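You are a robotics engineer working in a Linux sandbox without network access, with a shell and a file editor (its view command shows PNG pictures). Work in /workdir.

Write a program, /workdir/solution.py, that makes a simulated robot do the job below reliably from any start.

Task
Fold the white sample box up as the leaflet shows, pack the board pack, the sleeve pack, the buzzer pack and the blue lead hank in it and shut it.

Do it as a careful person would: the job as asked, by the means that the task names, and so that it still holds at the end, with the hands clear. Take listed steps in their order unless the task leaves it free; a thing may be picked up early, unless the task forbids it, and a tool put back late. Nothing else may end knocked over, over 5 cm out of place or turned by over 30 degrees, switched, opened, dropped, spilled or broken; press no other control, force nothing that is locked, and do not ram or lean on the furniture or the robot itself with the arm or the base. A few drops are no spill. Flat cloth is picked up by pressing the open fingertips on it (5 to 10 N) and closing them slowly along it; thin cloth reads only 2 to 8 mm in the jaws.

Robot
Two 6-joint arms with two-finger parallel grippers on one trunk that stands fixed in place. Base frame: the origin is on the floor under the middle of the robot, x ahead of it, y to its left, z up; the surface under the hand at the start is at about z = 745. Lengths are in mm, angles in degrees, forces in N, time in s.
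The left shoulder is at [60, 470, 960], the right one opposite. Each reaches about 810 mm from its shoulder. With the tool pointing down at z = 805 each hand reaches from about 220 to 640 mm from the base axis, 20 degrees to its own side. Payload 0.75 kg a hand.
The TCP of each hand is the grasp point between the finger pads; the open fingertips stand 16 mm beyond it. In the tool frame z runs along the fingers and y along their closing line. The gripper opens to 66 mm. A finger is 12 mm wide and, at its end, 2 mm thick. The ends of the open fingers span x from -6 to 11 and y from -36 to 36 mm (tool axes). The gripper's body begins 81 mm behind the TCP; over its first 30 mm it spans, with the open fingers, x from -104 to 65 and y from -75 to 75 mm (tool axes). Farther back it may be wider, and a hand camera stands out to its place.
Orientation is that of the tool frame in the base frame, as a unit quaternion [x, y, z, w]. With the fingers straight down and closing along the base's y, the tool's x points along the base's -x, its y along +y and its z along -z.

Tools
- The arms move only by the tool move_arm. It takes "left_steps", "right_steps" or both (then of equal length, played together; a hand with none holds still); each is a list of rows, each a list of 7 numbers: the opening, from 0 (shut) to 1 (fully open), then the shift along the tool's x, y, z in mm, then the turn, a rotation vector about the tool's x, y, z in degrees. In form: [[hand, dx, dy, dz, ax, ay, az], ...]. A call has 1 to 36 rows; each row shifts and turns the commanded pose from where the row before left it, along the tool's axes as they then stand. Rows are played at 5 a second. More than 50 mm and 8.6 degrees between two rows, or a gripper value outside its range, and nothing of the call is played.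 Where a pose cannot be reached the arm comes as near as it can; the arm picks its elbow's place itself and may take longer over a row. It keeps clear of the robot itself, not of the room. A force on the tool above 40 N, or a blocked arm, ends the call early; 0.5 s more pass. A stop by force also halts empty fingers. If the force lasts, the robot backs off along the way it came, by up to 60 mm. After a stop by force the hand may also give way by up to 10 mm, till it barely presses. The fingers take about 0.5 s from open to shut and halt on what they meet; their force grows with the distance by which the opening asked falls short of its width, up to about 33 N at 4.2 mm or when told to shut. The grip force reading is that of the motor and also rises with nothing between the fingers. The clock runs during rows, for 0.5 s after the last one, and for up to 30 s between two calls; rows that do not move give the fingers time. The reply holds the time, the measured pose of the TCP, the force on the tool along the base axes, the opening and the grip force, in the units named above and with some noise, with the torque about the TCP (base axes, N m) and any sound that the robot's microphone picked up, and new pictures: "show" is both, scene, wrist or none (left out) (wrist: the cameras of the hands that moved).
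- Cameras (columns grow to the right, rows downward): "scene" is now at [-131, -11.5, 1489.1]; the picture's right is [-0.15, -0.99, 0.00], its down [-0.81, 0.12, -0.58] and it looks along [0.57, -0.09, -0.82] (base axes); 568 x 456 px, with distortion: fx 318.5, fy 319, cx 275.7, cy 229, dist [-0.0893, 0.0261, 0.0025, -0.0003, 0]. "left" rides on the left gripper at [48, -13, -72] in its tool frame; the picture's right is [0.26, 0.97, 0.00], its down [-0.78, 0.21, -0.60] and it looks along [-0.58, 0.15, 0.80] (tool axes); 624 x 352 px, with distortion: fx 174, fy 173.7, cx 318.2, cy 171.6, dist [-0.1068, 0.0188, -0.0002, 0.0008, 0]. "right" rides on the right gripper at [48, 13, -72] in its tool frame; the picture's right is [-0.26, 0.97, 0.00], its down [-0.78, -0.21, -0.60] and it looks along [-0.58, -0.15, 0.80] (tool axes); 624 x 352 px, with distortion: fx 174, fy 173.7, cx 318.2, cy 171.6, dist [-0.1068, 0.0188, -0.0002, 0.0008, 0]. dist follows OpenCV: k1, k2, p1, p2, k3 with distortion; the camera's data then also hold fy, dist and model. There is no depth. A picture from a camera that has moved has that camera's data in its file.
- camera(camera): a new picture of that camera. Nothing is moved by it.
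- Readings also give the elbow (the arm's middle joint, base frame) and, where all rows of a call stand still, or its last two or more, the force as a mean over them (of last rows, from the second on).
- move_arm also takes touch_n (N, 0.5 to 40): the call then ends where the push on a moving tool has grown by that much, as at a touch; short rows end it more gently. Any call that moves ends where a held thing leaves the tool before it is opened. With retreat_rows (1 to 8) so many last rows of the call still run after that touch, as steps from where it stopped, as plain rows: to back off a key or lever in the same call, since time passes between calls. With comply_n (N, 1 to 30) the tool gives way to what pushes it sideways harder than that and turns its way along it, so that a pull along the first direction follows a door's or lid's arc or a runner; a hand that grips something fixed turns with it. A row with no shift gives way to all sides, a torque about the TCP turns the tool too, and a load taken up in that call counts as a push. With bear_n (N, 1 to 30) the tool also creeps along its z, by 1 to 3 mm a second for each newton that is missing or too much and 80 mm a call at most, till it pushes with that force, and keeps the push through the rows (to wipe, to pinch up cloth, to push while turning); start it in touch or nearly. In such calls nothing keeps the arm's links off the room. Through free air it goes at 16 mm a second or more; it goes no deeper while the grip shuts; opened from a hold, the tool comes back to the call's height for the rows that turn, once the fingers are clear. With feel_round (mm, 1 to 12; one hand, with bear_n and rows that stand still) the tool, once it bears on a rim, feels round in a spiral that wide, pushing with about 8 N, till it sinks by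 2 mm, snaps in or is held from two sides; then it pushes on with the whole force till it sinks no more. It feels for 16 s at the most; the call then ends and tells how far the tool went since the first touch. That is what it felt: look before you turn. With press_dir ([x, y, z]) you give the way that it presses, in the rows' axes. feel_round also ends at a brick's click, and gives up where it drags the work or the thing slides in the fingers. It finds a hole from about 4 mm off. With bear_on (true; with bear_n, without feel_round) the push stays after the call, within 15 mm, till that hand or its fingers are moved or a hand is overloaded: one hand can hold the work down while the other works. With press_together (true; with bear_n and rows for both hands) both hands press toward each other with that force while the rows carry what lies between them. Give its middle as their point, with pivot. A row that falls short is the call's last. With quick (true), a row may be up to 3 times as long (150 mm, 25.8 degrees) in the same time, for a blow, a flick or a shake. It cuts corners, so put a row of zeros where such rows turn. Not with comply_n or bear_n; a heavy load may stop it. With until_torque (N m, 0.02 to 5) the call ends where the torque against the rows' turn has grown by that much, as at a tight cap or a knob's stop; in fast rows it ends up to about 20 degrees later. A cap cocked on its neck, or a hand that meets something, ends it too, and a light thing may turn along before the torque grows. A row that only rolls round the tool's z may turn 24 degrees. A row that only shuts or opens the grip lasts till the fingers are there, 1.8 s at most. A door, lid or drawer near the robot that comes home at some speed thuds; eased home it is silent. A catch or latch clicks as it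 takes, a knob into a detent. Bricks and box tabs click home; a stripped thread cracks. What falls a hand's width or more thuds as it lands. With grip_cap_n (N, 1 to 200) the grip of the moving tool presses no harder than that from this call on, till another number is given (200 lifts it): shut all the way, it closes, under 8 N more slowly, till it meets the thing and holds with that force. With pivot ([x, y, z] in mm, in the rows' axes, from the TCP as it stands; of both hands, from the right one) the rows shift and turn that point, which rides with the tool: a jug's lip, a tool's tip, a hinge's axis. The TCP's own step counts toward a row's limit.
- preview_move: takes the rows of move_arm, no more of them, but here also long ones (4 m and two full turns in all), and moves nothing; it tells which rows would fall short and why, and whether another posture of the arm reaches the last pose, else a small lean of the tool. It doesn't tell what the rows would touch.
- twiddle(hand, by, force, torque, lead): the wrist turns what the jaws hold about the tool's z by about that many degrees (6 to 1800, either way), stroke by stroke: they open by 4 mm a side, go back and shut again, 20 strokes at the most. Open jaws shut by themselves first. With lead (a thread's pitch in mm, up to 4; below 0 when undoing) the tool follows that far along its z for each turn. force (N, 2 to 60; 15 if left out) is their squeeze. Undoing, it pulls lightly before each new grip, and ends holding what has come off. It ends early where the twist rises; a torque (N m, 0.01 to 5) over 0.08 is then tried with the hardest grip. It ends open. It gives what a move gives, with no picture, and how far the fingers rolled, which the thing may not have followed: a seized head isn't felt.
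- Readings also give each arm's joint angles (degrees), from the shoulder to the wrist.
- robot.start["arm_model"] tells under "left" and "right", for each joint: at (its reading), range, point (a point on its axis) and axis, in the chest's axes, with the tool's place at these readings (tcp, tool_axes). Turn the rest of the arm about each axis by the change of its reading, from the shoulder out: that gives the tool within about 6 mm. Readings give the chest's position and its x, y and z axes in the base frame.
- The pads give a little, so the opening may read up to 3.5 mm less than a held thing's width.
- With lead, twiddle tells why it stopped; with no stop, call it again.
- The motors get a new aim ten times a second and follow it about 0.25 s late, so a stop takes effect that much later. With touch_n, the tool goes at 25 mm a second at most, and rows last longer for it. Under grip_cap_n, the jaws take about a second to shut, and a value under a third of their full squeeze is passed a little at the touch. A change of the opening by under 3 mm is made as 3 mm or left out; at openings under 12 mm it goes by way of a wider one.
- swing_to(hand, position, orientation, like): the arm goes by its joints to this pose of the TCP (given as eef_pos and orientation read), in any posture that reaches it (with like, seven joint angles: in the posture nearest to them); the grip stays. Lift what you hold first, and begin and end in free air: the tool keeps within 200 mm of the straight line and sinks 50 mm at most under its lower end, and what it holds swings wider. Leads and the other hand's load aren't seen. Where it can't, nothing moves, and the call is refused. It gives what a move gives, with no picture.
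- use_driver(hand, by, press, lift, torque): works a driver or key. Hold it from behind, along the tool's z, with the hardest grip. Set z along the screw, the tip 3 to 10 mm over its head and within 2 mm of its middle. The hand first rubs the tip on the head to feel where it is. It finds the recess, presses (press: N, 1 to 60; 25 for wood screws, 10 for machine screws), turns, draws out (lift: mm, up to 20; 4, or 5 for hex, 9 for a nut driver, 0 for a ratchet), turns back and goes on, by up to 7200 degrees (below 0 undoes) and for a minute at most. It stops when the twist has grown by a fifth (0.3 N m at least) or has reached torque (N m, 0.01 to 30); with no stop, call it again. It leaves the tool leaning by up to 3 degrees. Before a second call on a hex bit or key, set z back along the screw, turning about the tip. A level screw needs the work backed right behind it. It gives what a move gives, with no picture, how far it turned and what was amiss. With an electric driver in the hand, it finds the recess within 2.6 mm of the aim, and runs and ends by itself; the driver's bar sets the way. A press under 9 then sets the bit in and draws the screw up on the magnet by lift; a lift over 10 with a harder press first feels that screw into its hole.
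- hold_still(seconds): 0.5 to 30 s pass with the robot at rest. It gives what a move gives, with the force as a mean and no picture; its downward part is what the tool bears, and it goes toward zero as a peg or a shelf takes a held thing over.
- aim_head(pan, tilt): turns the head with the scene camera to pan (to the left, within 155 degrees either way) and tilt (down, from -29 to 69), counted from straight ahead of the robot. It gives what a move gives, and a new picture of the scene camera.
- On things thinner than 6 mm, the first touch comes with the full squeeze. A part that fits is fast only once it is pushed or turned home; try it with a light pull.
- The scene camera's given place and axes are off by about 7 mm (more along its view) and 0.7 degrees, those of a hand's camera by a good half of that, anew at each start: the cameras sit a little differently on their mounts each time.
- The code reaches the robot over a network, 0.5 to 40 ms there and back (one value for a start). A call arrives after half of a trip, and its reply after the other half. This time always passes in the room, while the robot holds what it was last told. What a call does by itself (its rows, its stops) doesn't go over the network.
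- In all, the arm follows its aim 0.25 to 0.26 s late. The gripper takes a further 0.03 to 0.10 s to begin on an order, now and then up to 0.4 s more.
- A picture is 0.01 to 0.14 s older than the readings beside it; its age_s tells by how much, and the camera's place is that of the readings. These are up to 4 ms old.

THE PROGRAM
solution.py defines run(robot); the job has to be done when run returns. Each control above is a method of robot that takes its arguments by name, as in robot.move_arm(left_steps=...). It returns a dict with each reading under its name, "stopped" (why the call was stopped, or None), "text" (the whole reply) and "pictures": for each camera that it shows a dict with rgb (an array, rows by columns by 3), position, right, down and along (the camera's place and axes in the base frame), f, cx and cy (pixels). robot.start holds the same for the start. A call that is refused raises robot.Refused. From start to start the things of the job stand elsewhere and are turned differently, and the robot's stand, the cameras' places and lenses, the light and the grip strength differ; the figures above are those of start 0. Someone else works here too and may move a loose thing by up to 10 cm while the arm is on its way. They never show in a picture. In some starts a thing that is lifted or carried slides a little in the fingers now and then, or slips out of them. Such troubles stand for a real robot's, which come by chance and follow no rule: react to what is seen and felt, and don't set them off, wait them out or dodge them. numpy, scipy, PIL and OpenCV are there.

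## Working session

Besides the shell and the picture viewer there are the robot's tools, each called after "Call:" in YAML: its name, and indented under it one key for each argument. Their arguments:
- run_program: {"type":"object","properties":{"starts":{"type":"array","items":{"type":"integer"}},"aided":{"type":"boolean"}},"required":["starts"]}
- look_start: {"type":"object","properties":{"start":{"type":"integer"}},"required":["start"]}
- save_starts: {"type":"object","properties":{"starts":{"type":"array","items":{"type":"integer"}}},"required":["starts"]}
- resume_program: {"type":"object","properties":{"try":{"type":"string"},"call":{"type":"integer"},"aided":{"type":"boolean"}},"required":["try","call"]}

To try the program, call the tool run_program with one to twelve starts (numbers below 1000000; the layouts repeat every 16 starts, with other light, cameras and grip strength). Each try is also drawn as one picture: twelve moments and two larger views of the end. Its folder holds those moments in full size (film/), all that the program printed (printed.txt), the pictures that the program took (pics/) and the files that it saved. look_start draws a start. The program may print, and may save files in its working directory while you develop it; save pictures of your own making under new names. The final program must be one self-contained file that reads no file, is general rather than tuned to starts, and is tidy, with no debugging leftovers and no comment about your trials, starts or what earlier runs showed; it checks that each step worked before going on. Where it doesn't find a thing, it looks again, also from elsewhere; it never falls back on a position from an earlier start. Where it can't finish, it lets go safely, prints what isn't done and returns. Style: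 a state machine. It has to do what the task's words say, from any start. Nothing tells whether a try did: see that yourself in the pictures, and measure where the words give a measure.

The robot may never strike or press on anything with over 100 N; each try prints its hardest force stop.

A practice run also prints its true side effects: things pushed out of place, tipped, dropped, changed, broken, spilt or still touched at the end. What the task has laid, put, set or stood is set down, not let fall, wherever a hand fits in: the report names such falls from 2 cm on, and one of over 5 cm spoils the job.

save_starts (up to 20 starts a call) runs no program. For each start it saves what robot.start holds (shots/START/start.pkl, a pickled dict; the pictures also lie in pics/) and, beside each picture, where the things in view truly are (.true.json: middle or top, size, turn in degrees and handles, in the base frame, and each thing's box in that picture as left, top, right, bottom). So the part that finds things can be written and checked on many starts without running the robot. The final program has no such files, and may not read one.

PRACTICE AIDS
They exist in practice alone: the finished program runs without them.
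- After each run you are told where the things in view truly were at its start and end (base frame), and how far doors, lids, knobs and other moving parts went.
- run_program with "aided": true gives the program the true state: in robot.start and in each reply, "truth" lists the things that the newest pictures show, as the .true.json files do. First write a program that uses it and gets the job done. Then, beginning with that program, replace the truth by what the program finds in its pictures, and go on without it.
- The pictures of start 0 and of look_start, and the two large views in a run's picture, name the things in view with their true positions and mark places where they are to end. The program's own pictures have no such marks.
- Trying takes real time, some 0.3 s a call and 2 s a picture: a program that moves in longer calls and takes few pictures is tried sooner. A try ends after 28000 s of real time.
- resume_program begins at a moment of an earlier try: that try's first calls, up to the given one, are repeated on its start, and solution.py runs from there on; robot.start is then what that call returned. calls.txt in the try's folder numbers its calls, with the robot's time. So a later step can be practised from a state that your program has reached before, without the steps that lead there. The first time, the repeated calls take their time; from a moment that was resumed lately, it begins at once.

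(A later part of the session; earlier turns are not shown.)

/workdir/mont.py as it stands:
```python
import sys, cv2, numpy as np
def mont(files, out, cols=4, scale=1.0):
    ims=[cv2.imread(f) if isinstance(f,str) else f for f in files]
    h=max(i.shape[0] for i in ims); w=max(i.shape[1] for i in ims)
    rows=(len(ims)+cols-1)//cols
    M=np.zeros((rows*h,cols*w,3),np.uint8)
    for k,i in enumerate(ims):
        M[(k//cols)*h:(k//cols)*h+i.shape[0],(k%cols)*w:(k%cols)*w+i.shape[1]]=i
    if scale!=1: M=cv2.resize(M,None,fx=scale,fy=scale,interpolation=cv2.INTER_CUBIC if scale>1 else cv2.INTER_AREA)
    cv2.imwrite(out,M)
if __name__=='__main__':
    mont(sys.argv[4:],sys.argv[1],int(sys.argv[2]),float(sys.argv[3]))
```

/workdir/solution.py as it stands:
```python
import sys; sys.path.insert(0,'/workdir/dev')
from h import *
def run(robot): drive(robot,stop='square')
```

```bash
cd /workdir && for r in 039 040 041 042; do echo "--- $r"; cat runs/${r}_*/solution.py; head -c 2500 runs/${r}_*/printed.txt; done; grep -n "def T\|def best\|def W\|def sync\|def set\|def travel\|def move" -A6 dev/h_old.py | head -80
```

```text
--- 039
import sys; sys.path.insert(0,'/workdir/dev')
from ops import *
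@guard
def run(S):
    S.sync(); S.set(bw=42); shut(S); S.ck('shut')
resumed /workdir/runs/038_start9/ck.pkl flap
[159] stop r at [ -1.1 -80.8  44.6] lag [ 1.1 -1.2 -0.6] F [-9. -9.  6.] o 0.0 19.4 | box [392.0, 37.0, 746.0] -5.0 0 ls=89.7 lfe=89.6 lbe?=86.1 fw=89.5 top=80.9 in=98.2 bw?=42.3 rs=89.8 lw=88.7 rfe?=89.6 rbe?=88.0 lid=13.1 rw=85.4 flap=53.2
[161] behind l at [  1.7 165.1  47.7] lag [-1.7 -0.1 -1.3] F [-9.  3.  6.] o 65.9 0.1 | box [393.0, 39.0, 746.0] -5.0 0 ls?=89.7 lfe=89.6 lbe=86.5 fw=89.5 top=80.9 in=98.2 bw=45.2 rs?=89.8 lw=88.7 rfe?=89.6 rbe=87.9 lid=13.4 rw=85.4 flap?=53.2
[162] 35 l at [ 0.  68.1 62.9] lag [-0.  -0.1  1.2] F [-8.  9.  7.] o 65.9 0.0 | box [393.0, 38.0, 747.0] -5.0 1 ls=89.7 lfe?=89.6 lbe?=86.5 fw=90.5 top=80.9 in=98.2 bw=90.5 rs=89.8 lw=88.7 rfe?=89.6 rbe=90.1 lid=37.5 rw=85.3 flap?=53.2
[163] 60 l at [-1.6 58.1 54.3] lag [ 1.6 -0.9  2.6] F [ 1.  6. -6.] o 65.9 0.0 | box [393.0, 35.0, 746.0] -4.0 0 ls=89.7 lfe?=89.6 lbe?=86.5 fw=90.5 top=80.9 in=98.2 bw=90.5 rs?=89.8 lw=88.7 rfe?=89.6 rbe=90.1 lid=61.3 rw=87.8 flap=52.9
[164] before flap r at [   1.  -125.6  111.6] lag [-1.   0.6  0.4] F [ 0.  0. -8.] o 0.0 19.2 | box [390.0, 28.0, 746.0] -4.0 0 ls=89.7 lfe?=89.6 lbe?=86.5 fw=89.5 top=80.8 in=98.3 bw=90.5 rs=89.8 lw=88.7 rfe?=89.6 rbe?=90.1 lid=57.1 rw?=87.8 flap=52.9
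[165] flap r at [ -0.4 -57.2 101. ] lag [ 0.4 -0.5 -0.1] F [ -7. -12.   4.] o 0.0 19.2 | box [390.0, 23.0, 746.0] -5.0 0 ls=89.7 lfe?=89.6 lbe?=86.5 fw=89.5 top=80.8 in=98.3 bw=90.5 rs?=89.8 lw=88.7 rfe?=89.6 rbe?=90.1 lid=49.3 rw?=87.8 flap=118.4
[168] tucked r at [ -6.  -64.1  61.5] lag [ 6.  -3.4  0.7] F [0. 0. 0.] o 0.0 None | box [388.0, 18.0, 746.0] -7.0 0 ls=89.7 lfe?=89.6 lbe?=86.5 fw=89.5 top=80.8 in=98.3 bw=90.5 rs?=89.8 lw=88.7 rfe?=89.6 rbe?=90.1 lid=68.4 rw?=87.8 flap=131.4
[169] above r at [  0.2 -63.8  93.4] lag [-0.2 -0.2 -1.4] F [-12. -16.  -0.] o 0.0 19.0 | box [387.0, 19.0, 746.0] -7.0 0 ls=89.7 lfe?=89.6 lbe?=86.5 fw=89.5 top=80.8 in=98.3 bw=90.0 rs?=89.8 lw=88.7 rfe?=89.6 rbe?=90.1 lid=73.2 rw?=87.8 flap=94.8
[171] down r at [  3.5 -55.5  87.5] lag [ -3.5  -9.5 -33.5] F [0. 0. 0.] o 0.0 None | box [388.0, 18.0, 746.0] -7.0 0 ls=89.7 lfe?=89.6 lbe?=86.5 fw=89.4 top=95.1 in=85.3 bw=86.0 rs?=89.8 lw=88.5 rfe?=89.6 rbe?=90.1 lid=78.3 rw?=87.8 flap=89.7
[172] held r at [  3.5 -55.5  87.5] lag [ -3.5  -9.5 -33.5] F [-5. -6. 31.] o 0.0 18.9 | box [391.0, 17.0, 746.0] -8.0 0 ls=89.8 lfe?=89.6 lbe?=86.5 fw=89.4 top=95.2 in=84.8 bw=86.0 rs?=89.8 lw=88.0 rfe?=89.6 rbe?=90.1 lid=78.3 rw?=87.8 flap=89.7
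[173] left --- 040
import sys; sys.path.insert(0,'/workdir/dev')
from ops import *
@guard
def run(S):
    S.sync(); S.set(bw=42); shut(S); S.ck('shut')
resumed /workdir/runs/038_start9/ck.pkl flap
[159] stop r at [  0.1 -81.7  38.4] lag [-0.1 -0.3 -0.4] F [-9. -9.  6.] o 0.0 19.4 | box [392.0, 37.0, 746.0] -5.0 0 ls=89.7 lfe?=89.6 lbe?=86.1 fw=89.5 top=80.9 in=98.2 bw?=42.3 rs=89.8 lw=88.7 rfe=89.6 rbe?=88.0 lid=13.1 rw=85.4 flap=53.2
[161] behind l at [  0.8 165.4  47.9] lag [-0.8 -0.4 -1.5] F [-9.  3.  6.] o 65.9 0.1 | box [393.0, 38.0, 746.0] -4.0 0 ls?=89.7 lfe?=89.6 lbe=86.4 fw=89.5 top=80.9 in=98.2 bw=44.8 rs?=89.8 lw=88.7 rfe=89.6 rbe=87.9 lid=13.3 rw=85.4 flap?=53.2
[162] 68 l at [-0.8 55.2 51.6] lag [ 0.8 -0.5  2.5] F [ 0.  2. -5.] o 65.8 0.0 | box [393.0, 35.0, 746.0] -4.0 0 ls?=89.7 lfe?=89.6 lbe=90.0 fw=90.5 top=80.9 in=98.2 bw=90.5 rs?=89.8 lw=88.7 rfe=90.0 rbe=90.1 lid=69.2 rw=87.9 flap=52.9
[163] before flap r at [  0.5 -68.5 143.8] lag [-0.5  0.1 -0.5] F [-13. -18.  -3.] o 65.9 0.0 | box [392.0, 31.0, 746.0] -4.0 0 ls=89.7 lfe?=89.6 lbe=90.0 fw?=90.5 top=80.7 in?=98.2 bw=90.5 rs=89.8 lw=88.7 rfe?=90.0 rbe=90.0 lid=67.1 rw=87.8 flap=52.9
[164] on lid r at [  1.5 -72.5  95.6] lag [-1.5  0.8 -0.4] F [2. 3. 7.] o 65.9 0.1 | box [393.0, 31.0, 746.0] -4.0 0 ls?=89.7 lfe?=89.6 lbe=90.0 fw=89.5 top=80.7 in=98.4 bw=90.5 rs?=89.8 lw=88.7 rfe=89.6 rbe=90.0 lid=69.4 rw?=87.8 flap=52.8
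[166] flap r at [  7.7 -57.1  86.2] lag [-7.7  7.3 -2.2] F [0. 0. 0.] o 34.0 None | box [399.0, 37.0, 746.0] -2.0 0 ls?=89.7 lfe?=89.6 lbe=89.3 fw=90.7 top=80.6 in=98.5 bw=86.0 rs?=89.8 lw=88.6 rfe=90.9 rbe=89.4 lid=78.5 rw?=87.8 flap=78.1
[166]  l at [ 1.6 59.4 52.4] lag [-1.6 -4.7  1.6] F [0. 0. 0.] o 65.9 None | box [399.0, 37.0, 746.0] -2.0 0 ls?=89.7 lfe?=89.6 lbe=89.3 fw=90.7 top=80.6 in=98.5 bw=86.0 rs?=89.8 lw=88.6 rfe=90.9 rbe=89.4 lid=78.5 rw?=87.8 flap=78.1
TROUBLE a move ended early: stopped in row 3 (right hand): the force on the tool passed its limit at 42 N (the readings are from after the stop); the commanded pose is now the measured one
[('h.py', 181), ('solution.py', 5), ('ops.py', 187), ('c_motion.py', 159), ('c_motion.py', 153)]
--- 041
import sys; sys.path.insert(0,'/workdir/dev')
from ops import *
@guard
def run(S):
    S.sync(); S.set(bw=42); closing(S); S.set(bw=90,lid=66); S.ck('onlid'); shut(S); S.ck('shut')
resumed /workdir/runs/038_start9/ck.pkl flap
[159] stop r at [ -0.5 -80.9  38.9] lag [ 0.5 -1.1 -0.9] F [-9. -9.  6.] o 0.0 19.4 | box [392.0, 37.0, 746.0] -5.0 0 ls=89.7 lfe?=89.6 lbe?=86.1 fw=89.5 top=80.9 in=98.2 bw?=42.3 rs=89.8 lw=88.7 rfe=89.6 rbe?=88.0 lid=13.1 rw=85.4 flap=53.2
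[161] behind l at [  0.6 165.7  48.3] lag [-0.6 -0.7 -1.9] F [-8.  3.  6.] o 65.9 0.0 | box [393.0, 39.0, 746.0] -5.0 0 ls?=89.7 lfe?=89.6 lbe=86.4 fw=89.5 top=80.9 in=98.2 bw=45.0 rs?=89.8 lw=88.7 rfe=89.6 rbe=87.9 lid=13.3 rw=85.4 flap?=53.2
[162] 66 l at [-0.6 55.9 52.5] lag [ 0.6 -0.7  2.3] F [ 2.  3. -7.] o 65.9 0.3 | box [394.0, 35.0, 746.0] -4.0 0 ls?=89.7 lfe?=89.6 lbe=90.1 fw=90.5 top=80.9 in=98.2 bw=90.5 rs?=89.8 lw=88.7 rfe=90.0 rbe=90.2 lid=67.2 rw=87.9 flap=52.9
[163] on lid r at [  0.  -70.9  99.6] lag [-0.   0.4  0.9] F [14. 16. -1.] o 65.9 0.1 | box [393.0, 30.0, 746.0] -4.0 0 ls?=89.7 lfe?=89.6 lbe=90.0 fw=89.5 top=80.7 in=98.4 bw=90.5 rs?=89.8 lw=88.7 rfe=89.6 rbe=90.0 lid=64.9 rw?=87.9 flap=52.9
== checkpoint onlid: call 164 t=594.4
[165] backstop l at [ 0.4 80.  46.1] lag [-0.4 -0.  -0.1] F [-8.  6.  5.] o 0.0 20.2 | box [393.0, 29.0, 746.0] -4.0 0 ls?=89.7 lfe?=89.6 lbe=90.0 fw=89.5 top=80.7 in=98.4 bw=90.5 rs?=89.8 lw=88.7 rfe=89.6 rbe=90.0 lid=64.5 rw?=87.9 flap=52.9
[166] push r at [  0.9 -63.7 100.5] lag [-0.9  0.2  0. ] F [ -9. -11.   3.] o 58.1 0.6 | box [394.0, 31.0, 746.0] -4.0 0 ls?=89.7 lfe?=89.6 lbe=89.6 fw=89.5 top=80.7 in=98.4 bw=89.7 rs?=89.8 lw=88.7 rfe=89.6 rbe=89.6 lid=64.9 rw?=87.9 flap=60.2
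[167] push r at [ -0.4 -58.   98.6] lag [0.4 0.5 0.4] F [12. 14. -2.] o 51.4 0.3 | box [393.0, 32.0, 746.0] -4.0 0 ls?=89.7 lfe?=89.6 lbe=89.6 fw=89.5 top=80.7 in=98.4 bw=89.8 rs?=89.8 lw=88.7 rfe=89.6 rbe=89.6 lid=65.3 rw?=87.9 flap=72.9
[168] push r at [ -0.9 -50.7  97.4] lag [ 0.9 -1.3 -0.4] F [13. 14. -2.] o 47.7 1.1 | box [393.0, 32.0, 746.0] -4.0 0 ls?=89.7 lfe?=89.6 lbe=89.6 fw=89.5 top=80.7 in=98.4 bw=89.6 rs?=89.8 lw=88.7 rfe=89.6 rbe=89.6 lid=64.7 rw?=87.9 flap=91.7
[169] push r at [ -2.6 -42.3  98.1] lag [ 2.6 -4.7 -3.1] F [13. 10. -2.] o 44.0 0.4 | box [392.0, 31.0, 746.0] -5.0 0 ls?=89.7 lfe?=89.6 lbe=89.6 fw=89.5 top=80.7 in=98.4 bw=89.2 rs?=89.8 lw=88.7 rfe?=89.6 rbe=89.6 lid=64.5 rw=87.8 flap=112.6
[170] push r at [ -8.  -35.5  95.9] lag [ 8.  -7.5 -2.4] F [13.  9. -5.] o 39.2 0.6 | box [390.0, 31.0, 746.0] -6.0 0 ls?=89.7 lfe?=89.6 lbe=89.5 fw=89.5 top=80.7 in=98.4 bw=88.2 rs?=89.8 lw=88.7 rfe?=89.6 rbe=89.5 lid=63.0 rw=87.8 flap=12--- 042
import sys; sys.path.insert(0,'/workdir/dev')
from ops import *
@guard
def run(S):
    shut(S); S.ck('shut')
resumed /workdir/runs/041_start9/ck.pkl onlid
[165] backstop l at [-0.1 79.4 46. ] lag [ 0.1  0.6 -0. ] F [-8.  5.  5.] o 0.0 19.9 | box [393.0, 29.0, 746.0] -4.0 0 ls?=89.7 lfe?=89.6 lbe=90.0 fw=89.5 top=80.7 in=98.4 bw=90.5 rs?=89.8 lw=88.7 rfe=89.6 rbe=90.0 lid=64.5 rw?=87.9 flap=52.9
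[166] push r at [ -0.3 -44.4  93.1] lag [ 0.3 -0.6  0.4] F [10.  8. -4.] o 44.0 0.5 | box [394.0, 32.0, 746.0] -4.0 0 ls?=89.7 lfe?=89.6 lbe=89.6 fw=89.5 top=80.7 in=98.4 bw=89.7 rs?=89.8 lw=88.7 rfe=89.6 rbe=89.6 lid=67.3 rw?=87.9 flap=114.7
[167] down r at [ -0.2 -46.9  83.1] lag [ 0.2 -0.1  0.4] F [ 1. -1.  5.] o 41.2 0.3 | box [394.0, 32.0, 746.0] -4.0 0 ls?=89.7 lfe?=89.6 lbe=89.6 fw=89.5 top=80.7 in=98.4 bw=89.4 rs?=89.8 lw=88.7 rfe=89.6 rbe=89.6 lid=71.4 rw?=87.9 flap=115.2
[168] down r at [ -2.1 -48.3  71.9] lag [ 2.1 -1.7 -0.4] F [3. 1. 6.] o 41.2 0.1 | box [394.0, 32.0, 746.0] -5.0 0 ls?=89.7 lfe?=89.6 lbe=89.6 fw=89.5 top=80.7 in=98.4 bw=89.7 rs?=89.8 lw=88.7 rfe=89.6 rbe=89.6 lid=74.9 rw?=87.9 flap=113.7
[169] home r at [ -1.3 -66.4  52.5] lag [1.3 1.4 4.5] F [-13. -19.   2.] o 46.8 0.2 | box [392.0, 26.0, 746.0] -5.0 0 ls?=89.7 lfe?=89.6 lbe=89.6 fw=89.5 top=80.7 in=98.4 bw=89.9 rs?=89.8 lw=88.7 rfe=89.6 rbe=89.6 lid=92.7 rw?=87.9 flap=87.5
[170] held r at [ -1.3 -66.4  52.5] lag [1.3 1.4 4.5] F [-0. -2.  6.] o 46.8 0.0 | box [392.0, 26.0, 746.0] -5.0 0 ls?=89.7 lfe?=89.6 lbe=89.5 fw=89.5 top=80.7 in=98.4 bw=88.5 rs?=89.8 lw=88.7 rfe=89.6 rbe=89.5 lid=94.0 rw?=87.9 flap=85.9
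[171] left off l at [  0.4 138.5  69.8] lag [-0.4  1.5  0.2] F [10. -6. -8.] o 0.0 20.1 | box [392.0, 26.0, 746.0] -5.0 0 ls=89.7 lfe?=89.6 lbe?=89.5 fw=89.5 top=80.7 in=98.4 bw=88.5 rs?=89.8 lw=88.7 rfe=89.6 rbe?=89.5 lid=94.1 rw=88.0 flap=85.8
[172] off r at [   0.4 -170.3  119. ] lag [-0.4  0.3  1. ] F [13. 15. -2.] o 46.8 0.2 | box [392.0, 25.0, 746.0] -5.0 0 ls?=89.7 lfe?=89.6 lbe=89.5 fw=89.5 top=80.7 in=98.4 bw=87.9 rs?=89.8 lw=88.7 rfe=89.6 rbe=89.5 lid=94.6 rw?=88.0 flap=85.2
[174] end r at [   0.4 -170.3  119. ] lag [-0.4  0.3  1. ] F [0. 0. 0.] o 46.8 None | box [392.0, 25.0, 746.0] -5.0 0 ls?=89.7 lfe?=89.6 lbe=89.5 fw=89.5 top=80.7 in=98.4 bw=87.9 rs?=89.8 lw=88.7 rfe=89.6 rbe=89.5 lid=94.6 rw?=88.0 flap=85.2
== checkpoint shut: call 175 t=668.4
77:    def W(s,*p): b=s.belief['box']; return V(b[0],b[1],TABLE+b[3])+s.M@V(*p)
78-    def B(s,p): return s.M.T@(p-s.W(0,0,0))
79:    def T(s,z,x=None,y=None): return s.M@tool(V(*z),None if x is None else V(*x),None if y is None else V(*y))
80-    def rep(s,a,msg=''):
81-        F=V(*s.robot.last.get(a.hand+'_contact_force',[0,0,0]))
82-        print(f'[{s.robot.n}] {msg} {a.hand[0]} at',s.B(a.where(a.goal.tip)),'lag',s.M.T@a.lag(),'F',F.round(),'o',a.opening,s.robot.last.get(a.hand+'_gripper_force'),end=' '); state(s.robot)
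83:    def sync(s):
84-        """take the box's movement from the truth"""
85-        t=truebox(s.robot)
86-        if 'tb' in s.mem: s.belief.x[s.belief.at['box'][:3]]+=t-s.mem['tb']
87-        s.mem['tb']=t
88:    def best(s,a,point,axes,tip=TIP):
89-        qs=[a.solve(point,axes,tip,near) for near in (a.goal.q*[1,1,1,0,0,0]+[0,0,0,0,1,0],)]
90-        if qs[0] is None: raise Trouble(f'no reach {a.hand} {point}')
91-        return qs[0]
92:    def travel(s,a,point,axes,tip=TIP,opening=None,height=110):
93-        here=a.where(); st=[]
94-        if here[2]<TABLE+height-5: up=V(*here[:2],TABLE+height); st=a.line([Way(up,a.eased(up,a.pose()[1]),push=0)])
95-        top=V(*point[:2],max(point[2],TABLE+height))
96-        st+=a.swing(s.best(a,top,a.eased(top,axes,tip),tip),opening,st[-1] if st else None,TABLE+height)
97-        st+=a.line([Way(point,axes)],tip,start=st[-1]); s.play({a:st},free=True)
98-    def park(s,a): s.travel(a,V(330,SIDE[a.hand]*380,1000),DOWN)
--
173:    def sync(s): pass
174-    def ck(s,n): print('ck',n)
175-def _set(s,**k):
176-    N=dict(ls='left side',rs='right side',lfe='left front ear',rfe='right front ear',lbe='left back ear',rbe='right back ear',fw='front',top='top',inn='inner',bw='back',lid='lid',flap='flap',lw='left wing',rw='right wing')
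177-    for a,v in k.items(): s.belief.x[s.belief.crease(N[a])]=rad(v)
178-Lab.set=_set
179-def guard(f):
```

```bash
cd /workdir && ls runs/044_start2 runs/044_start2/pics | head -60; ls runs/042_start9; cat runs/044_start2/log.txt | tail -32 | cut -c1-200
```

```text
runs/044_start2:
calls.txt
ck2.pkl
film
film.png
log.txt
pics
printed.txt
solution.py
views.pkl

runs/044_start2/pics:
000_left.json
000_left.png
000_right.json
000_right.png
000_scene.json
000_scene.png
002_scene.json
002_scene.png
004_scene.json
004_scene.png
006_left.json
006_left.png
009_left.json
009_left.png
012_left.json
012_left.png
014_left.json
014_left.png
017_left.json
017_left.png
021_right.json
021_right.png
024_right.json
024_right.png
027_right.json
027_right.png
029_right.json
029_right.png
032_right.json
032_right.png
035_scene.json
035_scene.png
037_scene.json
037_scene.png
039_right.json
039_right.png
051_right.json
051_right.png
062_right.json
062_right.png
068_right.json
068_right.png
080_scene.json
080_scene.png
082_scene.json
082_scene.png
084_left.json
084_left.png
calls.txt
ck.pkl
film
film.png
pics
printed.txt
solution.py
[78] raise_side:1069 SEE left (118, 1) [449.3 231.6   5.9] err [-0.7  1.2 -0.5] ls=47/48
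[79] fold_over:998 l [-76.    9.6  14.9] lag [-0.5  0.4  0.1] o 66.1 F [ 3. -1.  5.]
[80] fold_over:999 l [-77.5  11.    4.6] lag [ 1.  -1.  -1.6] o 66.1 F [ 0.  2. 14.]
[81] fold_over:1000 l [-89.9   9.2   4.5] lag [ 5.7  0.8 -1.5] o 1.9 F [-7. -1. 17.]
[82] fold_over:1005 l [-81.1   7.7   5.3] lag [-3.4  2.3 -0.8] o 1.9 F [-12.   4.  15.]
[84] fold_over:1007 l [-84.3   9.1   5.7] lag [-0.2  0.9  0.3] o 1.9 F [ 9. -6. -9.]
[85] carry:818 l [-146.5  -11.3    6.3] lag [0.  0.2 0.6] o 1.9 F [ 9. -7. -7.]
[86] sides:1095 l [-62.8   8.7  76. ] lag [0.3 1.3 2. ] o 52.1 F [-2.  1. -9.]
[87] sides:1098 SEE left (101, 1) [385.1 199.8   0.3] err [-0.7  2.6 -0.3] ls=74/75
[88] raise_side:1067 l [73.6 12.1 53.6] lag [ 2.9 -2.1  4.4] o 65.7 F [-7.  4.  4.]
[89] raise_side:1069 SEE left (96, 2) [384.7 196.9   0.4] err [-1.1 -0.3 -0.3] rs=1/0 ls=74/75
[90] stroke:981 l [77.4  8.3 13.7] lag [-1.4  1.7  1.3] o 65.7 F [-14.  10.   5.]
[91] stroke:982 l [76.6  8.6  3.8] lag [-1.6  1.4 -0.8] o 60.0 F [20. -7. 17.]
[92] stroke:989 l [68.9  7.4 -1.7] lag [6.1 2.6 6.3] o 41.0 F [ 8.  2. 17.]
[93] stroke:992 l [81.6 10.  18.3] lag [-1.1  0.  -1. ] o 65.7 F [-14.   9.   2.]
[94] raise_side:1067 l [76.4  9.7 57.6] lag [0.1 0.3 0.4] o 65.7 F [-15.  10.   0.]
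[95] raise_side:1069 SEE left (93, 0) [380.8 197.8   0.6] err [-1.4  0.2 -0.2] rs=19/19 rbe=0/1 ls=74/74
[96] stroke:981 l [73.8  9.6 15.4] lag [-0.7  0.4 -0.4] o 65.7 F [ 3. -2.  5.]
[97] stroke:982 l [73.  10.3  3.7] lag [-0.9 -0.3 -0.7] o 60.0 F [20. -6. 16.]
[98] stroke:989 l [67.   5.6  2.3] lag [5.1 4.4 2.2] o 43.3 F [10. -0. 20.]
[99] stroke:992 l [80.5 10.3 17.9] lag [-0.  -0.3 -0.5] o 66.1 F [-12.   9.   3.]
[100] raise_side:1067 l [75.7  9.2 58.3] lag [ 0.8  0.8 -0.3] o 66.1 F [-15.   9.   1.]
[101] raise_side:1069 SEE left (84, 1) [372.3 196.3   1.5] err [-1.3  0.1 -0.2] rs=37/37 rbe=0/1 ls=74/74
[102] fold_over:998 l [75.5  9.6 15.6] lag [ 1.   0.4 -0.6] o 66.1 F [ 3. -3.  5.]
[103] fold_over:999 l [75.9 10.6  3.8] lag [ 0.6 -0.6 -0.8] o 66.1 F [-2.  0. 14.]
[104] fold_over:1000 l [87.1 11.   4. ] lag [-3. -1. -1.] o 2.3 F [14. -8. 12.]
[105] fold_over:1005 l [83.5 10.4  3.4] lag [ 1.  -0.4  1. ] o 2.3 F [1. 1. 9.]
[107] fold_over:1007 l [87.9  9.1 11.5] lag [-3.4  0.9 -5.5] o 1.9 F [-6.  4. -5.]
[108] carry:818 l [90.6 16.5  8.9] lag [-1.4 -0.3 -2. ] o 1.9 F [-11.   7.   4.]
[109] sides:1095 l [63.7 11.5 78.5] lag [-1.2 -1.5 -0.5] o 52.4 F [-2.  1. -8.]
[110] sides:1098 SEE left (79, 0) [378.3 199.4  -0.1] err [-1.5 -1.4 -0.3] rs=74/75 ls=74/74
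== square: call 111 t=229
```

```bash
cd /workdir && cut -c1-260 runs/034_start9/printed.txt | head -50; echo; cut -c1-230 runs/035_start9/printed.txt; cut -c1-230 runs/036_start9/printed.txt | head -8
```

```text
resumed /workdir/runs/030_start9/ck.pkl sides
[59] carried l at [115.7  19.8  23.6] lag [-0.6  0.5  0.4] F [-12.   9.   2.] o 2.0 26.8 | box [377.0, 168.0, 747.0] 1.0 0 ls=72.5 bw=-0.4 rs=89.7
[64] over l at [52.  11.6 22.7] lag [ 3.1 -1.6 -3.5] F [17. -8. 15.] o 65.9 0.6 | box [370.0, 170.0, 746.0] 3.0 0 ls=72.5 rs=142.0 rfe=-9.2 rbe=-9.3
[65] held l at [52.  11.6 22.7] lag [ 3.1 -1.6 -3.5] F [ 5. -2. 13.] o 65.9 0.5 | box [367.0, 170.0, 746.0] 4.0 0 ls=72.5 rs=152.3 rfe=-49.9 rbe=-49.9
[66] free l at [110.1   9.6  80.8] lag [-0.1  0.4 -0.8] F [-12.   7.   1.] o 65.9 0.1 | box [366.0, 170.0, 747.0] 4.0 0 ls=72.5 rs=90.6 rfe=-22.7 rbe=-22.8
[68] over l at [-50.7   9.4  22.6] lag [-4.4  0.6 -3.4] F [-7.  1. 27.] o 66.1 0.8 | box [374.0, 168.0, 746.0] 1.0 0 ls=142.9 lfe=-10.5 lbe=-10.6 rs=90.6 rfe=-22.7 rbe=-22.8
[69] held l at [-50.7   9.4  22.6] lag [-4.4  0.6 -3.4] F [-3. -2. 15.] o 66.1 0.5 | box [374.0, 168.0, 746.0] 1.0 0 ls=155.8 lfe=-62.2 lbe=-62.1 rs=90.6 rfe=-22.7 rbe=-22.8
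[70] free l at [-109.7    9.8   79.8] lag [-0.3  0.2  0.2] F [ 9. -8. -4.] o 65.9 0.0 | box [374.0, 168.0, 747.0] 1.0 0 ls=93.0 lfe=-33.6 lbe=-33.6 rs=90.6 rfe=-22.7 rbe?=-22.8
== checkpoint over: call 71 t=257.7
[74] rbe held l at [62.5 38.5 27.7] lag [0.6 1.2 0.3] F [-5.  4.  3.] o 2.0 27.5 | box [375.0, 167.0, 747.0] 1.0 1 ls=93.0 lfe=-33.6 lbe=-33.6 fw=0.5 bw=-0.8 rs=90.1 rfe=-22.7 rbe?=-22.8
[78] lbe held l at [-67.8  48.7  27.7] lag [-1.3  0.2  0.3] F [ 4. -4. -1.] o 2.0 26.3 | box [375.0, 167.0, 747.0] 1.0 0 ls=88.8 lfe=-33.6 lbe=144.0 rs=89.9 rfe=-22.6 rbe?=-22.8
[82] rfe held l at [ 62.2 -39.9  28. ] lag [0.9 0.1 0. ] F [-4.  3.  3.] o 2.0 27.2 | box [375.0, 167.0, 748.0] 1.0 0 ls=89.2 lfe=-33.5 lbe=85.8 fw=-0.6 top=0.6 in=0.5 bw=-0.9 rs=89.3 rfe=146.5 rbe?=-22.8
[86] lfe held l at [-71.1 -52.1  28. ] lag [ 2.1  3.2 -0. ] F [ 2. -8. -6.] o 2.2 26.9 | box [372.0, 168.0, 750.0] 2.0 0 ls=86.1 lfe=142.2 lbe=85.8 fw=-3.7 top=1.2 in=2.3 bw=-0.4 rs=89.6 rfe=87.4 rbe?=-22.8
[91] grip l at [-86.4  26.   28.9] lag [-0.1  2.  -2.9] F [-8.  5. 11.] o 2.0 27.1 | box [373.0, 166.0, 746.0] 2.0 0 ls=90.8 lfe=84.7 lbe=85.7 top=0.4 rs=89.6 rfe=87.3 rbe?=-22.8
[92] carried l at [-76.9 -14.4  28.8] lag [ 1.6  0.4 -2.8] F [-8.  9.  8.] o 2.0 26.8 | box [385.0, 124.0, 747.0] 1.0 0 ls=90.4 lfe=84.7 lbe?=85.7 top=0.4 rs=89.6 rfe=87.3 rbe?=-22.8
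== checkpoint held: call 93 t=375.4
[96] under r at [  -9.7 -181.9   10. ] lag [-0.3 -0.1 -0. ] F [-8. -9.  5.] o 0.0 21.4 | box [385.0, 121.0, 771.0] 0.0 6 ls=86.9 lfe=84.7 lbe?=85.7 top=0.4 rs=89.6 rfe=87.3 rbe?=-22.8 lid=0.6
[97] ramp r at [  -3.4 -153.2   28.5] lag [-1.6  3.2  1.5] F [-10. -14.   7.] o 0.0 21.4 | box [387.0, 127.0, 746.0] 2.0 0 ls=90.3 lfe=85.1 lbe?=85.7 fw=26.3 top=12.1 in=10.9 rs=89.6 rfe=87.3 rbe?=-22.8
[98] up r at [  8.6 -79.9  40.5] lag [ 1.4 -3.1 -0.5] F [-11. -18.   5.] o 0.0 21.5 | box [389.0, 127.0, 746.0] 3.0 0 ls=90.2 lfe=90.0 lbe?=85.7 fw=90.5 top=1.3 in=1.4 rs=89.4 rfe=90.0 rbe?=-22.8
[100] carried l at [-84.8 -70.3  28.9] lag [-1.1  1.  -2.9] F [-6.  9.  6.] o 2.0 27.3 | box [388.0, 23.0, 747.0] 0.0 0 ls=89.9 lfe=86.4 lbe?=85.7 fw=41.3 top=1.4 in=1.3 rs=89.4 rfe=87.4 rbe?=-22.8
== checkpoint up: call 101 t=392.4
[102] again r at [ 10.3 -86.   37.4] lag [-0.3  3.   2.6] F [-10. -11.   4.] o 0.0 21.5 | box [389.0, 23.0, 747.0] 0.0 0 ls=90.0 lfe=89.3 lbe?=85.7 fw=85.1 top=1.3 in=1.4 rs=89.3 rfe=89.3 rbe?=-22.8
[103] over r at [  5.5 -39.4  53.6] lag [ 4.5 -0.6  2.9] F [-13. -14.   5.] o 50.5 0.3 | box [392.0, 29.0, 746.0] 3.0 0 ls=90.1 lfe=89.2 lbe?=85.7 fw=81.7 top=88.1 in=11.5 rs=89.3 lw=1.4 rfe=89.0 rbe?=-22.8
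[104] down r at [  8.8 -56.8  23.2] lag [1.2 9.4 6.5] F [0. 6. 6.] o 40.5 1.6 | box [391.0, 24.0, 747.0] 1.0 0 ls=89.7 lfe=89.5 lbe?=85.7 fw=88.0 top=82.4 in=71.4 rs=90.0 lw=1.4 rfe=89.5 rbe?=-22.8
[105] pinch r at [ 12.3 -77.9  20.1] lag [-2.3  2.1 -3.1] F [11. 12. -2.] o 8.3 26.9 | box [390.0, 22.0, 746.0] 0.0 0 ls=89.6 lfe=89.7 lbe?=85.7 fw=90.1 top=69.4 in=110.6 rs=90.0 lw=1.4 rfe=89.7 rbe=87.6
[106] free r at [ 11.3 -76.6  89.1] lag [-1.3  0.8  0.9] F [-0. -1. -8.] o 23.0 0.0 | box [388.0, 20.0, 747.0] -1.0 0 ls=89.4 lfe=86.7 lbe=85.6 fw=49.7 top=45.3 in=55.4 rs=90.0 lw?=1.4 rfe=87.5 rbe=87.5
== checkpoint front: call 107 t=406.2

resumed /workdir/runs/034_start9/ck.pkl up
[102] again r at [ 10.3 -85.6  37.4] lag [-0.3  2.6  2.6] F [ -9. -12.   6.] o 0.0 21.1 | box [388.0, 23.0, 746.0] 0.0 0 ls=90.0 lfe=89.4 lbe=85.7 fw=86.0 top=1.3 in=1.4 rs=89.3 rfe=89.3 rbe=87.9
[103] over r at [  4.9 -39.1  53.9] lag [ 5.1 -0.9  2.6] F [-14. -14.   4.] o 49.8 0.0 | box [392.0, 28.0, 746.0] 3.0 0 ls=89.9 lfe=89.2 lbe=85.7 fw=82.3 top=87.2 in=11.6 rs=89.3 rfe=89.1 rbe=87.8
[104] down r at [  9.  -57.   23.3] lag [1.  9.6 6.4] F [-0.  7.  6.] o 40.7 1.4 | box [390.0, 23.0, 746.0] 1.0 0 ls=89.7 lfe=89.5 lbe=85.7 fw=87.9 top=82.6 in=70.0 rs=90.0 rfe=89.5 rbe=87.7
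[105] pinch r at [ 13.3 -78.4  20.3] lag [-3.3  2.6 -3.3] F [10. 10. -2.] o 8.3 27.0 | box [390.0, 22.0, 747.0] 0.0 0 ls=88.8 lfe=89.6 lbe=85.6 fw=89.9 top=72.8 in=107.4 rs=90.0 rfe=89.6 rbe=87.6
== checkpoint pinch: call 106 t=403.9
[107] 3s r at [ 13.3 -78.4  20.3] lag [-3.3  2.6 -3.3] F [ 8.  6. -2.] o 8.3 26.9 | box [390.0, 22.0, 747.0] 0.0 0 ls=89.5 lfe=89.6 lbe=85.6 fw=89.9 top=72.8 in=107.4 rs=90.0 rfe=89.6 rbe=87.6
[108] 8 r at [ 13.2 -78.3  20.1] lag [-3.2  2.5 -3.1] F [ 4.  3. 17.] o 8.3 26.9 | box [390.0, 22.0, 746.0] 0.0 0 ls=89.5 lfe=89.6 lbe=85.6 fw=89.9 top=72.7 in=107.5 rs=90.0 rfe=89.6 rbe=87.6
[109] 16 r at [ 13.2 -78.3  20.1] lag [-3.2  2.5 -3.1] F [ 0. -2. 19.] o 8.3 26.9 | box [390.0, 22.0, 746.0] 0.0 0 ls=89.5 lfe=89.6 lbe=85.6 fw=90.0 top=72.7 in=107.5 rs=89.9 rfe=89.6 rbe=87.6
[110] 3s r at [ 13.2 -78.3  20.1] lag [-3.2  2.5 -3.1] F [ 0. -2. 20.] o 8.3 26.8 | box [390.0, 22.0, 746.0] 0.0 0 ls=89.5 lfe=89.6 lbe=85.6 fw=90.0 top=72.8 in=107.4 rs=89.9 rfe=89.6 rbe=87.6
[111] 16 r at [ 13.3 -78.   19.9] lag [ -3.3   2.2 -11.9] F [-0. -4. 30.] o 8.3 27.2 | box [390.0, 22.0, 746.0] 0.0 0 ls=89.6 lfe=89.9 lbe=85.6 fw=90.4 top=73.4 in=106.8 rs=89.9 rfe=89.9 rbe=87.6
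[112] open r at [  9.5 -79.5   4.3] lag [0.5 3.7 3.7] F [-5. -6.  4.] o 16.2 0.1 | box [390.0, 22.0, 746.0] 0.0 0 ls=89.8 lfe=89.6 lbe=85.6 fw=89.7 top=73.4 in=105.5 rs=89.9 rfe=89.6 rbe=87.6
[113] free r at [ 11.  -77.2  88.3] lag [-1.   1.4  1.7] F [-0. -0. -8.] o 25.3 0.1 | box [390.0, 22.0, 746.0] 0.0 0 ls=89.8 lfe=89.6 lbe=85.6 fw=89.7 top=73.4 in=105.5 rs=89.9 rfe=89.6 rbe=87.6
== checkpoint front: call 114 t=420.7
resumed /workdir/runs/035_start9/ck.pkl front
   EXTRA 115 {"right joints allow a turn about the tool's z of": [210.0, -130.0]}
   EXTRA 116 {"right joints allow a turn about the tool's z of": [220.0, -130.0], 'heard': 'click, click'}
   SOUND 116 heard: click, click
[116] 6 r at [ 10.1 -73.4  54.9] lag [-0.1 -0.6  1.1] F [13. 14. 12.] o 65.2 0.1 | box [390.0, 22.0, 746.0] 0.0 0 ls=89.8 lfe?=89.6 lbe=85.6 fw=89.5 top=81.0 in=98.1 rs=89.9 lw=1.4 rfe=89.6 rbe=87.6
   EXTRA 117 {"right joints allow a turn about the tool's z of": [220.0, -130.0]}
[117] 12 r at [ 10.1 -73.7  54.9] lag [-0.1 -0.3  1.1] F [10. 12. 13.] o 65.2 0.1 | box [390.0, 22.0, 746.0] 0.0 0 ls=89.8 lfe?=89.6 lbe=85.6 fw=89.5 top=81.0 in=98.1 rs=89.9 lw=1.4 rfe=89.6 rbe=87.6
   EXTRA 118 {"right joints allow a turn about the tool's z of": [220.0, -130.0]}
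```

```bash
cd /workdir && cut -c1-260 runs/037_start9/printed.txt | head -12; echo; cut -c1-260 runs/038_start9/printed.txt; cat shots/0/pics/000_scene.true.json | head -c 3500
```

```text
resumed /workdir/runs/036_start9/ck.pkl pressed
[124] grip r at [ -0.4 -76.5  20.2] lag [0.4 0.8 1.3] F [-5. -8.  5.] o 8.4 26.5 | box [389.0, 21.0, 746.0] 0.0 0 ls=89.8 lfe?=89.6 lbe=85.6 fw=90.1 top=83.8 in=96.7 rs=89.9 lw=1.3 rfe?=89.6 rbe=87.6
[127] pitched r at [ -0.1 -86.9  19.1] lag [ 0.1 -0.2  1.9] F [  9.   9. -10.] o 8.4 27.1 | box [389.0, 10.0, 785.0] 0.0 29 ls=89.8 lfe?=89.6 lbe=85.6 fw=89.6 top=83.8 in=96.7 bw=-1.8 rs=89.9 lw?=1.3 rfe?=89.6 rbe=87.6 lid=-0.7
[129] flap l at [ -1.7 258.  157.2] lag [1.7 0.6 1. ] F [0. 2. 4.] o 2.0 26.9 | box [391.0, 9.0, 786.0] -1.0 29 ls=89.8 lfe?=89.6 lbe=85.6 fw=89.6 top=83.8 in=96.7 bw?=-1.8 rs=89.9 lw=1.3 rfe?=89.6 rbe?=87.6 lid=-3.3 flap=-0.9
[131] up l at [ -0.4  63.8 215.4] lag [ 0.4 -0.3  1.2] F [0. 0. 0.] o 2.0 None | box [390.0, 23.0, 748.0] -1.0 1 ls=89.8 lfe?=89.6 lbe?=85.6 fw=90.0 top=83.8 in=96.8 bw=86.2 rs=89.9 lw=1.3 rfe?=89.6 rbe?=87.6 lid=10.7 flap=-1.0
[132] held l at [ -0.4  63.8 215.4] lag [ 0.4 -0.3  1.2] F [-6.  8. -1.] o 2.0 27.0 | box [391.0, 23.0, 748.0] -1.0 1 ls=89.8 lfe?=89.6 lbe?=85.6 fw=90.0 top=83.7 in=96.8 bw=88.3 rs=89.9 lw=1.3 rfe?=89.6 rbe?=87.6 lid=8.6 flap=-1.0
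[134] lid l at [ -1.7  63.4 211.7] lag [ 1.7  2.3 -9.1] F [-9. 10.  5.] o 2.0 26.8 | box [391.0, 23.0, 747.0] -1.0 0 ls=89.8 lfe?=89.6 lbe?=85.6 fw=89.6 top=83.6 in=96.9 bw=84.6 rs=89.9 lw=1.3 rfe?=89.6 rbe?=87.6 lid=13.9 flap=5.9
[135] free l at [  0.1 189.5 249.6] lag [-0.1  0.7  1.2] F [ 0. -1. -7.] o 39.9 0.0 | box [391.0, 24.0, 747.0] -1.0 0 ls=89.8 lfe?=89.6 lbe=86.2 fw=89.7 top=83.6 in=96.9 bw=41.7 rs=89.9 lw?=1.3 rfe?=89.6 rbe=88.1 lid=13.1 flap=0.6
== checkpoint lidup: call 136 t=479.3
[137] carried r at [  0.6 -63.7  20.4] lag [-1.1  0.2  1.1] F [ -8. -11.   3.] o 8.4 26.8 | box [369.0, 31.0, 747.0] 16.0 0 ls=89.8 lfe?=89.6 lbe=86.1 fw=89.6 top=83.6 in=96.9 bw=40.7 rs=89.9 lw?=1.3 rfe?=89.6 rbe=88.0 lid?=13.1 flap=0.6
[139] at wing l at [111.5 179.  122.6] lag [0.5 0.4 1.1] F [ 2. -0.  5.] o 65.9 0.1 | box [369.0, 32.0, 747.0] 16.0 0 ls=89.8 lfe?=89.6 lbe=86.1 fw=89.6 top=83.5 in=97.0 bw?=40.7 rs=89.9 lw?=1.3 rfe?=89.6 rbe=88.0 lid=12.9 flap=0.6
[140] twisted l at [ 56.8 169.3 131. ] lag [-1.3 -1.5  0.8] F [10. -7. -4.] o 2.2 27.0 | box [369.0, 33.0, 747.0] 16.0 0 ls=89.8 lfe?=89.6 lbe?=86.1 fw=89.6 top=83.3 in=97.2 bw=43.9 rs=89.9 lw?=1.3 rfe?=89.6 rbe=88.0 lid=7.8 rw=146.7 flap=-32.6

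resumed /workdir/runs/037_start9/ck.pkl lidup
[137] carried r at [  0.9 -62.7  20.7] lag [-1.4 -0.9  0.8] F [-4. -5.  3.] o 8.4 27.4 | box [368.0, 32.0, 747.0] 17.0 0 ls=89.8 lfe?=89.6 lbe=86.1 fw=89.6 top=83.5 in=96.9 bw=40.9 rs=89.9 lw?=1.3 rfe?=89.6 rbe=88.0 lid?=13.1 flap=0.6
[140] at wing l at [113.2 116.8 212.2] lag [-0.2 -0.4 -1.2] F [17. -9.  2.] o 65.9 0.0 | box [372.0, 28.0, 774.0] 16.0 19 ls=89.8 lfe?=89.6 lbe=86.1 fw=89.6 top=83.5 in=97.0 bw?=40.9 rs=89.9 lw?=1.3 rfe=89.6 rbe?=88.0 lid=12.8 flap=0.6
[141] twisted l at [ 61.9 108.4 215.6] lag [-8.  -4.7 -1.7] F [12. -9.  2.] o 3.4 26.6 | box [373.0, 28.0, 774.0] 15.0 18 ls=89.8 lfe?=89.6 lbe=86.9 fw=89.6 top=82.9 in=97.5 bw?=40.9 rs=89.9 lw?=1.3 rfe?=89.6 rbe=88.0 lid=4.5 rw=142.4 flap=-12.9
[142] held l at [ 61.9 108.4 215.6] lag [-8.  -4.7 -1.7] F [ 8. -3. -0.] o 3.4 27.3 | box [374.0, 27.0, 776.0] 14.0 18 ls=89.7 lfe?=89.6 lbe=86.9 fw=89.6 top=82.9 in=97.6 bw?=40.9 rs=89.9 lw?=1.3 rfe?=89.6 rbe=88.0 lid=3.6 rw=143.2 flap=-12.2
[143] free l at [ 82.4  80.2 276.1] lag [-0.4 -1.2  1.4] F [-15.  16.  -9.] o 30.0 0.2 | box [374.0, 27.0, 776.0] 14.0 18 ls=89.7 lfe?=89.6 lbe=86.7 fw=89.6 top=82.6 in=97.9 bw?=40.9 rs=89.9 lw?=1.3 rfe?=89.6 rbe=88.0 lid=10.7 rw=85.5 flap=-1.4
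[145] carried r at [ -6.9 -78.4  23.3] lag [-1.6 -0.7 -1.8] F [ -9. -15.   4.] o 8.4 27.3 | box [390.0, 31.0, 749.0] -5.0 2 ls=89.7 lfe?=89.6 lbe=86.1 fw=89.7 top=82.6 in=97.9 bw=41.3 rs=89.9 lw?=1.3 rfe?=89.6 rbe=88.0 lid?=10.7 rw=85.4 flap=-1.4
[148] at wing l at [-112.2  117.5  212.3] lag [-0.8 -1.  -1.4] F [-0. -2.  5.] o 65.9 0.0 | box [390.0, 27.0, 773.0] -4.0 19 ls=89.7 lfe?=89.6 lbe=86.0 fw=89.6 top=82.6 in=97.9 bw?=41.3 rs=89.9 lw=1.2 rfe?=89.6 rbe=88.0 lid=10.7 rw?=85.4 flap=-1.4
[149] twisted l at [-55.7 102.7 214.5] lag [ 1.8  1.  -0.6] F [  8. -10.   1.] o 2.4 27.2 | box [390.0, 26.0, 773.0] -3.0 19 ls=89.7 lfe=89.6 lbe?=86.0 fw=89.6 top=82.1 in=98.3 bw?=41.3 rs=89.9 lw=147.6 rfe?=89.6 rbe?=88.0 lid=8.0 rw=85.4 flap=-15.2
[150] held l at [-55.7 102.7 214.5] lag [ 1.8  1.  -0.6] F [ 5. -4. -1.] o 2.4 26.7 | box [390.0, 26.0, 775.0] -2.0 19 ls=89.7 lfe=89.6 lbe?=86.0 fw=89.6 top=82.1 in=98.4 bw?=41.3 rs=89.8 lw=148.5 rfe?=89.6 rbe?=88.0 lid=7.5 rw=85.4 flap=-14.4
[151] free l at [-80.8  79.5 277.2] lag [-1.2 -0.6  0.3] F [-9. 13. -6.] o 30.0 0.0 | box [391.0, 27.0, 775.0] -4.0 19 ls=89.7 lfe=89.6 lbe=86.5 fw=89.6 top=81.9 in=98.6 bw?=41.3 rs=89.8 lw=88.8 rfe?=89.6 rbe?=88.0 lid=12.9 rw?=85.4 flap=-3.9
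== checkpoint wings: call 153 t=554.6
[155] flap l at [  1.  213.7 173. ] lag [-1.  -0.4  0.2] F [-2.  2.  5.] o 2.0 27.3 | box [391.0, 35.0, 748.0] -5.0 1 ls=89.7 lfe=89.6 lbe?=86.2 fw=89.9 top=81.9 in=98.6 bw?=42.3 rs=89.8 lw=88.7 rfe?=89.6 rbe?=88.0 lid=13.4 rw=85.4 flap=-1.7
[156] creased l at [  0.1 214.8 139.8] lag [-0.1 -0.9 -2.7] F [-11.  16.   5.] o 2.0 26.3 | box [392.0, 35.0, 747.0] -5.0 1 ls=89.7 lfe?=89.6 lbe=85.8 fw=89.8 top=81.9 in=98.5 bw?=42.3 rs=89.8 lw=88.7 rfe?=89.6 rbe?=88.0 lid=18.7 rw=85.4 flap=106.5
[157] free l at [  0.5 177.8 222.3] lag [-0.5  0.3  0.3] F [-11.  11.  -3.] o 39.9 0.0 | box [392.0, 35.0, 747.0] -5.0 0 ls=89.7 lfe?=89.6 lbe=86.1 fw=89.6 top=81.9 in=98.5 bw?=42.3 rs=89.8 lw=88.7 rfe?=89.6 rbe?=88.0 lid=13.2 rw=85.4 flap=53.6
== checkpoint flap: call 158 t=570.5
{"time_s": 0.0, "things": [{"name": "white sample box", "centre": [323.0, 157.0, 746.0], "size": [173.0, 158.0, 3.0], "yaw": -15.0, "tilt": 0, "foot_top_z": [745.0, 748.0], "box": [156, 231, 231, 295]}, {"name": "board pack", "centre": [537.0, -38.0, 755.0], "size": [66.0, 42.0, 20.0], "yaw": 11.0, "tilt": 0, "foot_top_z": [745.0, 765.0], "box": [250, 180, 269, 203]}, {"name": "white sample box inside", "top": [324.0, 158.0, 748.0], "size": [146.0, 121.0], "yaw": -15.0}, {"name": "sleeve pack", "centre": [432.0, -53.0, 754.0], "size": [56.0, 40.0, 18.0], "yaw": 56.0, "tilt": 0, "foot_top_z": [745.0, 763.0], "box": [256, 208, 280, 228]}, {"name": "buzzer pack", "centre": [495.0, -153.0, 754.0], "size": [58.0, 36.0, 18.0], "yaw": -14.0, "tilt": 0, "foot_top_z": [745.0, 763.0], "box": [292, 189, 305, 207]}, {"name": "blue lead hank", "centre": [323.0, -251.0, 755.0], "size": [66.0, 36.0, 20.0], "yaw": 108.0, "tilt": 0, "foot_top_z": [745.0, 765.0], "box": [332, 231, 358, 250]},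 {"name": "white sample box right side", "centre": [431.0, 127.0, 746.0], "moves": "turns", "axis": [-0.27, -0.96, 0.0], "pivot": [407.0, 134.0, 746.0], "now": 0.0, "shut_open": [90.0, 0.0], "box": [178, 216, 233, 236]}, {"name": "white sample box right back ear", "centre": [459.0, 228.0, 746.0], "handles": [[461.0, 250.0, 746.0]], "moves": "turns", "axis": [0.96, -0.27, 0.0], "pivot": [452.0, 200.0, 746.0], "now": 0.0, "shut_open": [90.0, 0.0], "box": [159, 217, 183, 231]}, {"name": "white sample box right front ear", "centre": [403.0, 26.0, 746.0], "handles": [[393.0, 5.0, 746.0]], "moves": "turns", "axis": [-0.96, 0.27, 0.0], "pivot": [412.0, 54.0, 746.0], "now": -0.0, "shut_open": [90.0, 0.0], "box": [230, 223, 253, 238]}, {"name": "white sample box back wall", "centre": [351.0, 258.0, 746.0], "moves": "turns", "axis": [0.96, -0.27, 0.0], "pivot": [344.0, 233.0, 746.0], "now": -0.0, "shut_open": [90.0, 0.0], "box": [137, 229, 177, 286]}, {"name": "white sample box front wall", "centre": [295.0, 56.0, 746.0], "moves": "turns", "axis": [-0.96, 0.27, 0.0], "pivot": [302.0, 81.0, 746.0], "now": -0.0, "shut_open": [90.0, 0.0], "box": [216, 236, 250, 295]}, {"name": "white sample box wall top", "centre": [288.0, 28.0, 746.0], "moves": "turns", "axis": [-0.96, 0.27, 0.0], "pivot": [289.0, 31.0, 746.0], "now": -0.0, "shut_open": [90.0, 0.0], "box": [237, 240, 251, 292]}, {"name": "white sample box left side", "centre": [215.0, 187.0, 746.0], "moves": "turns", "axis": [0.27, 0.96, 0.0], "pivot": [240.0, 180.0, 746.0], "now": -0.0, "shut_open": [90.0, 0.0], "box": [152, 286, 215, 303]}, {"name": "white sample box inner wall", "centre": [280.0, 1.0, 746.0], "handles": [[276.0, -16.0, 746.0]], "moves": "turns", "axis": [-0.96, 0.27, 0.0], "pivot": [287.0, 25.0, 746.0], "now": -0.0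, "shut_open": [90.0, 0.0], "box": [240, 240, 269, 292]}, {"name": "white sample box right lid wing", "centre": [476.0, 330.0, 746.0], "handles": [[494.0, 337.0, 746.0]], "moves": "turns", "axis": [-0.27, -0.96, 0.0], "pivot": [457.0, 332.0, 746.0], "now": 0.0, "shut_open": [90.0, 0.0], "box": [115, 214, 158, 230]}, {"name": "white sample box left back ear", "centre": [243.0, 287.0, 746.0], "handles": [[259.0, 305.0, 746.0]], "moves": "turns", "axis": [0.96, -0.27, 0.0], "pivot": [235.0, 260.0, 746.0], "now": 0.0, "shut_open": [90.0, 0.0], "box": [130, 285, 157, 304]}]}
```

```bash
cd /workdir && cat dev/mont.py 2>/dev/null || cat mont.py; ls runs/034_start9/pics runs/038_start9/pics runs/042_start9/pics | grep png | tr '\n' ' '
```

```text
import sys, cv2, numpy as np
def mont(files, out, cols=4, scale=1.0):
    ims=[cv2.imread(f) if isinstance(f,str) else f for f in files]
    h=max(i.shape[0] for i in ims); w=max(i.shape[1] for i in ims)
    rows=(len(ims)+cols-1)//cols
    M=np.zeros((rows*h,cols*w,3),np.uint8)
    for k,i in enumerate(ims):
        M[(k//cols)*h:(k//cols)*h+i.shape[0],(k%cols)*w:(k%cols)*w+i.shape[1]]=i
    if scale!=1: M=cv2.resize(M,None,fx=scale,fy=scale,interpolation=cv2.INTER_CUBIC if scale>1 else cv2.INTER_AREA)
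    cv2.imwrite(out,M)
if __name__=='__main__':
    mont(sys.argv[4:],sys.argv[1],int(sys.argv[2]),float(sys.argv[3]))
082_scene.png 091_scene.png 096_scene.png 122_scene.png 130_scene.png 135_right.png 135_scene.png 136_right.png 136_scene.png 177_scene.png 180_left.png 181_left.png 181_scene.png 183_scene.png 185_scene.png 188_left.png 189_left.png 189_scene.png 191_scene.png 196_left.png 196_scene.png 197_scene.png 211_scene.png 212_scene.png 213_scene.png 214_scene.png 215_right.png 215_scene.png 217_scene.png 218_right.png 218_scene.png 220_scene.png 
```

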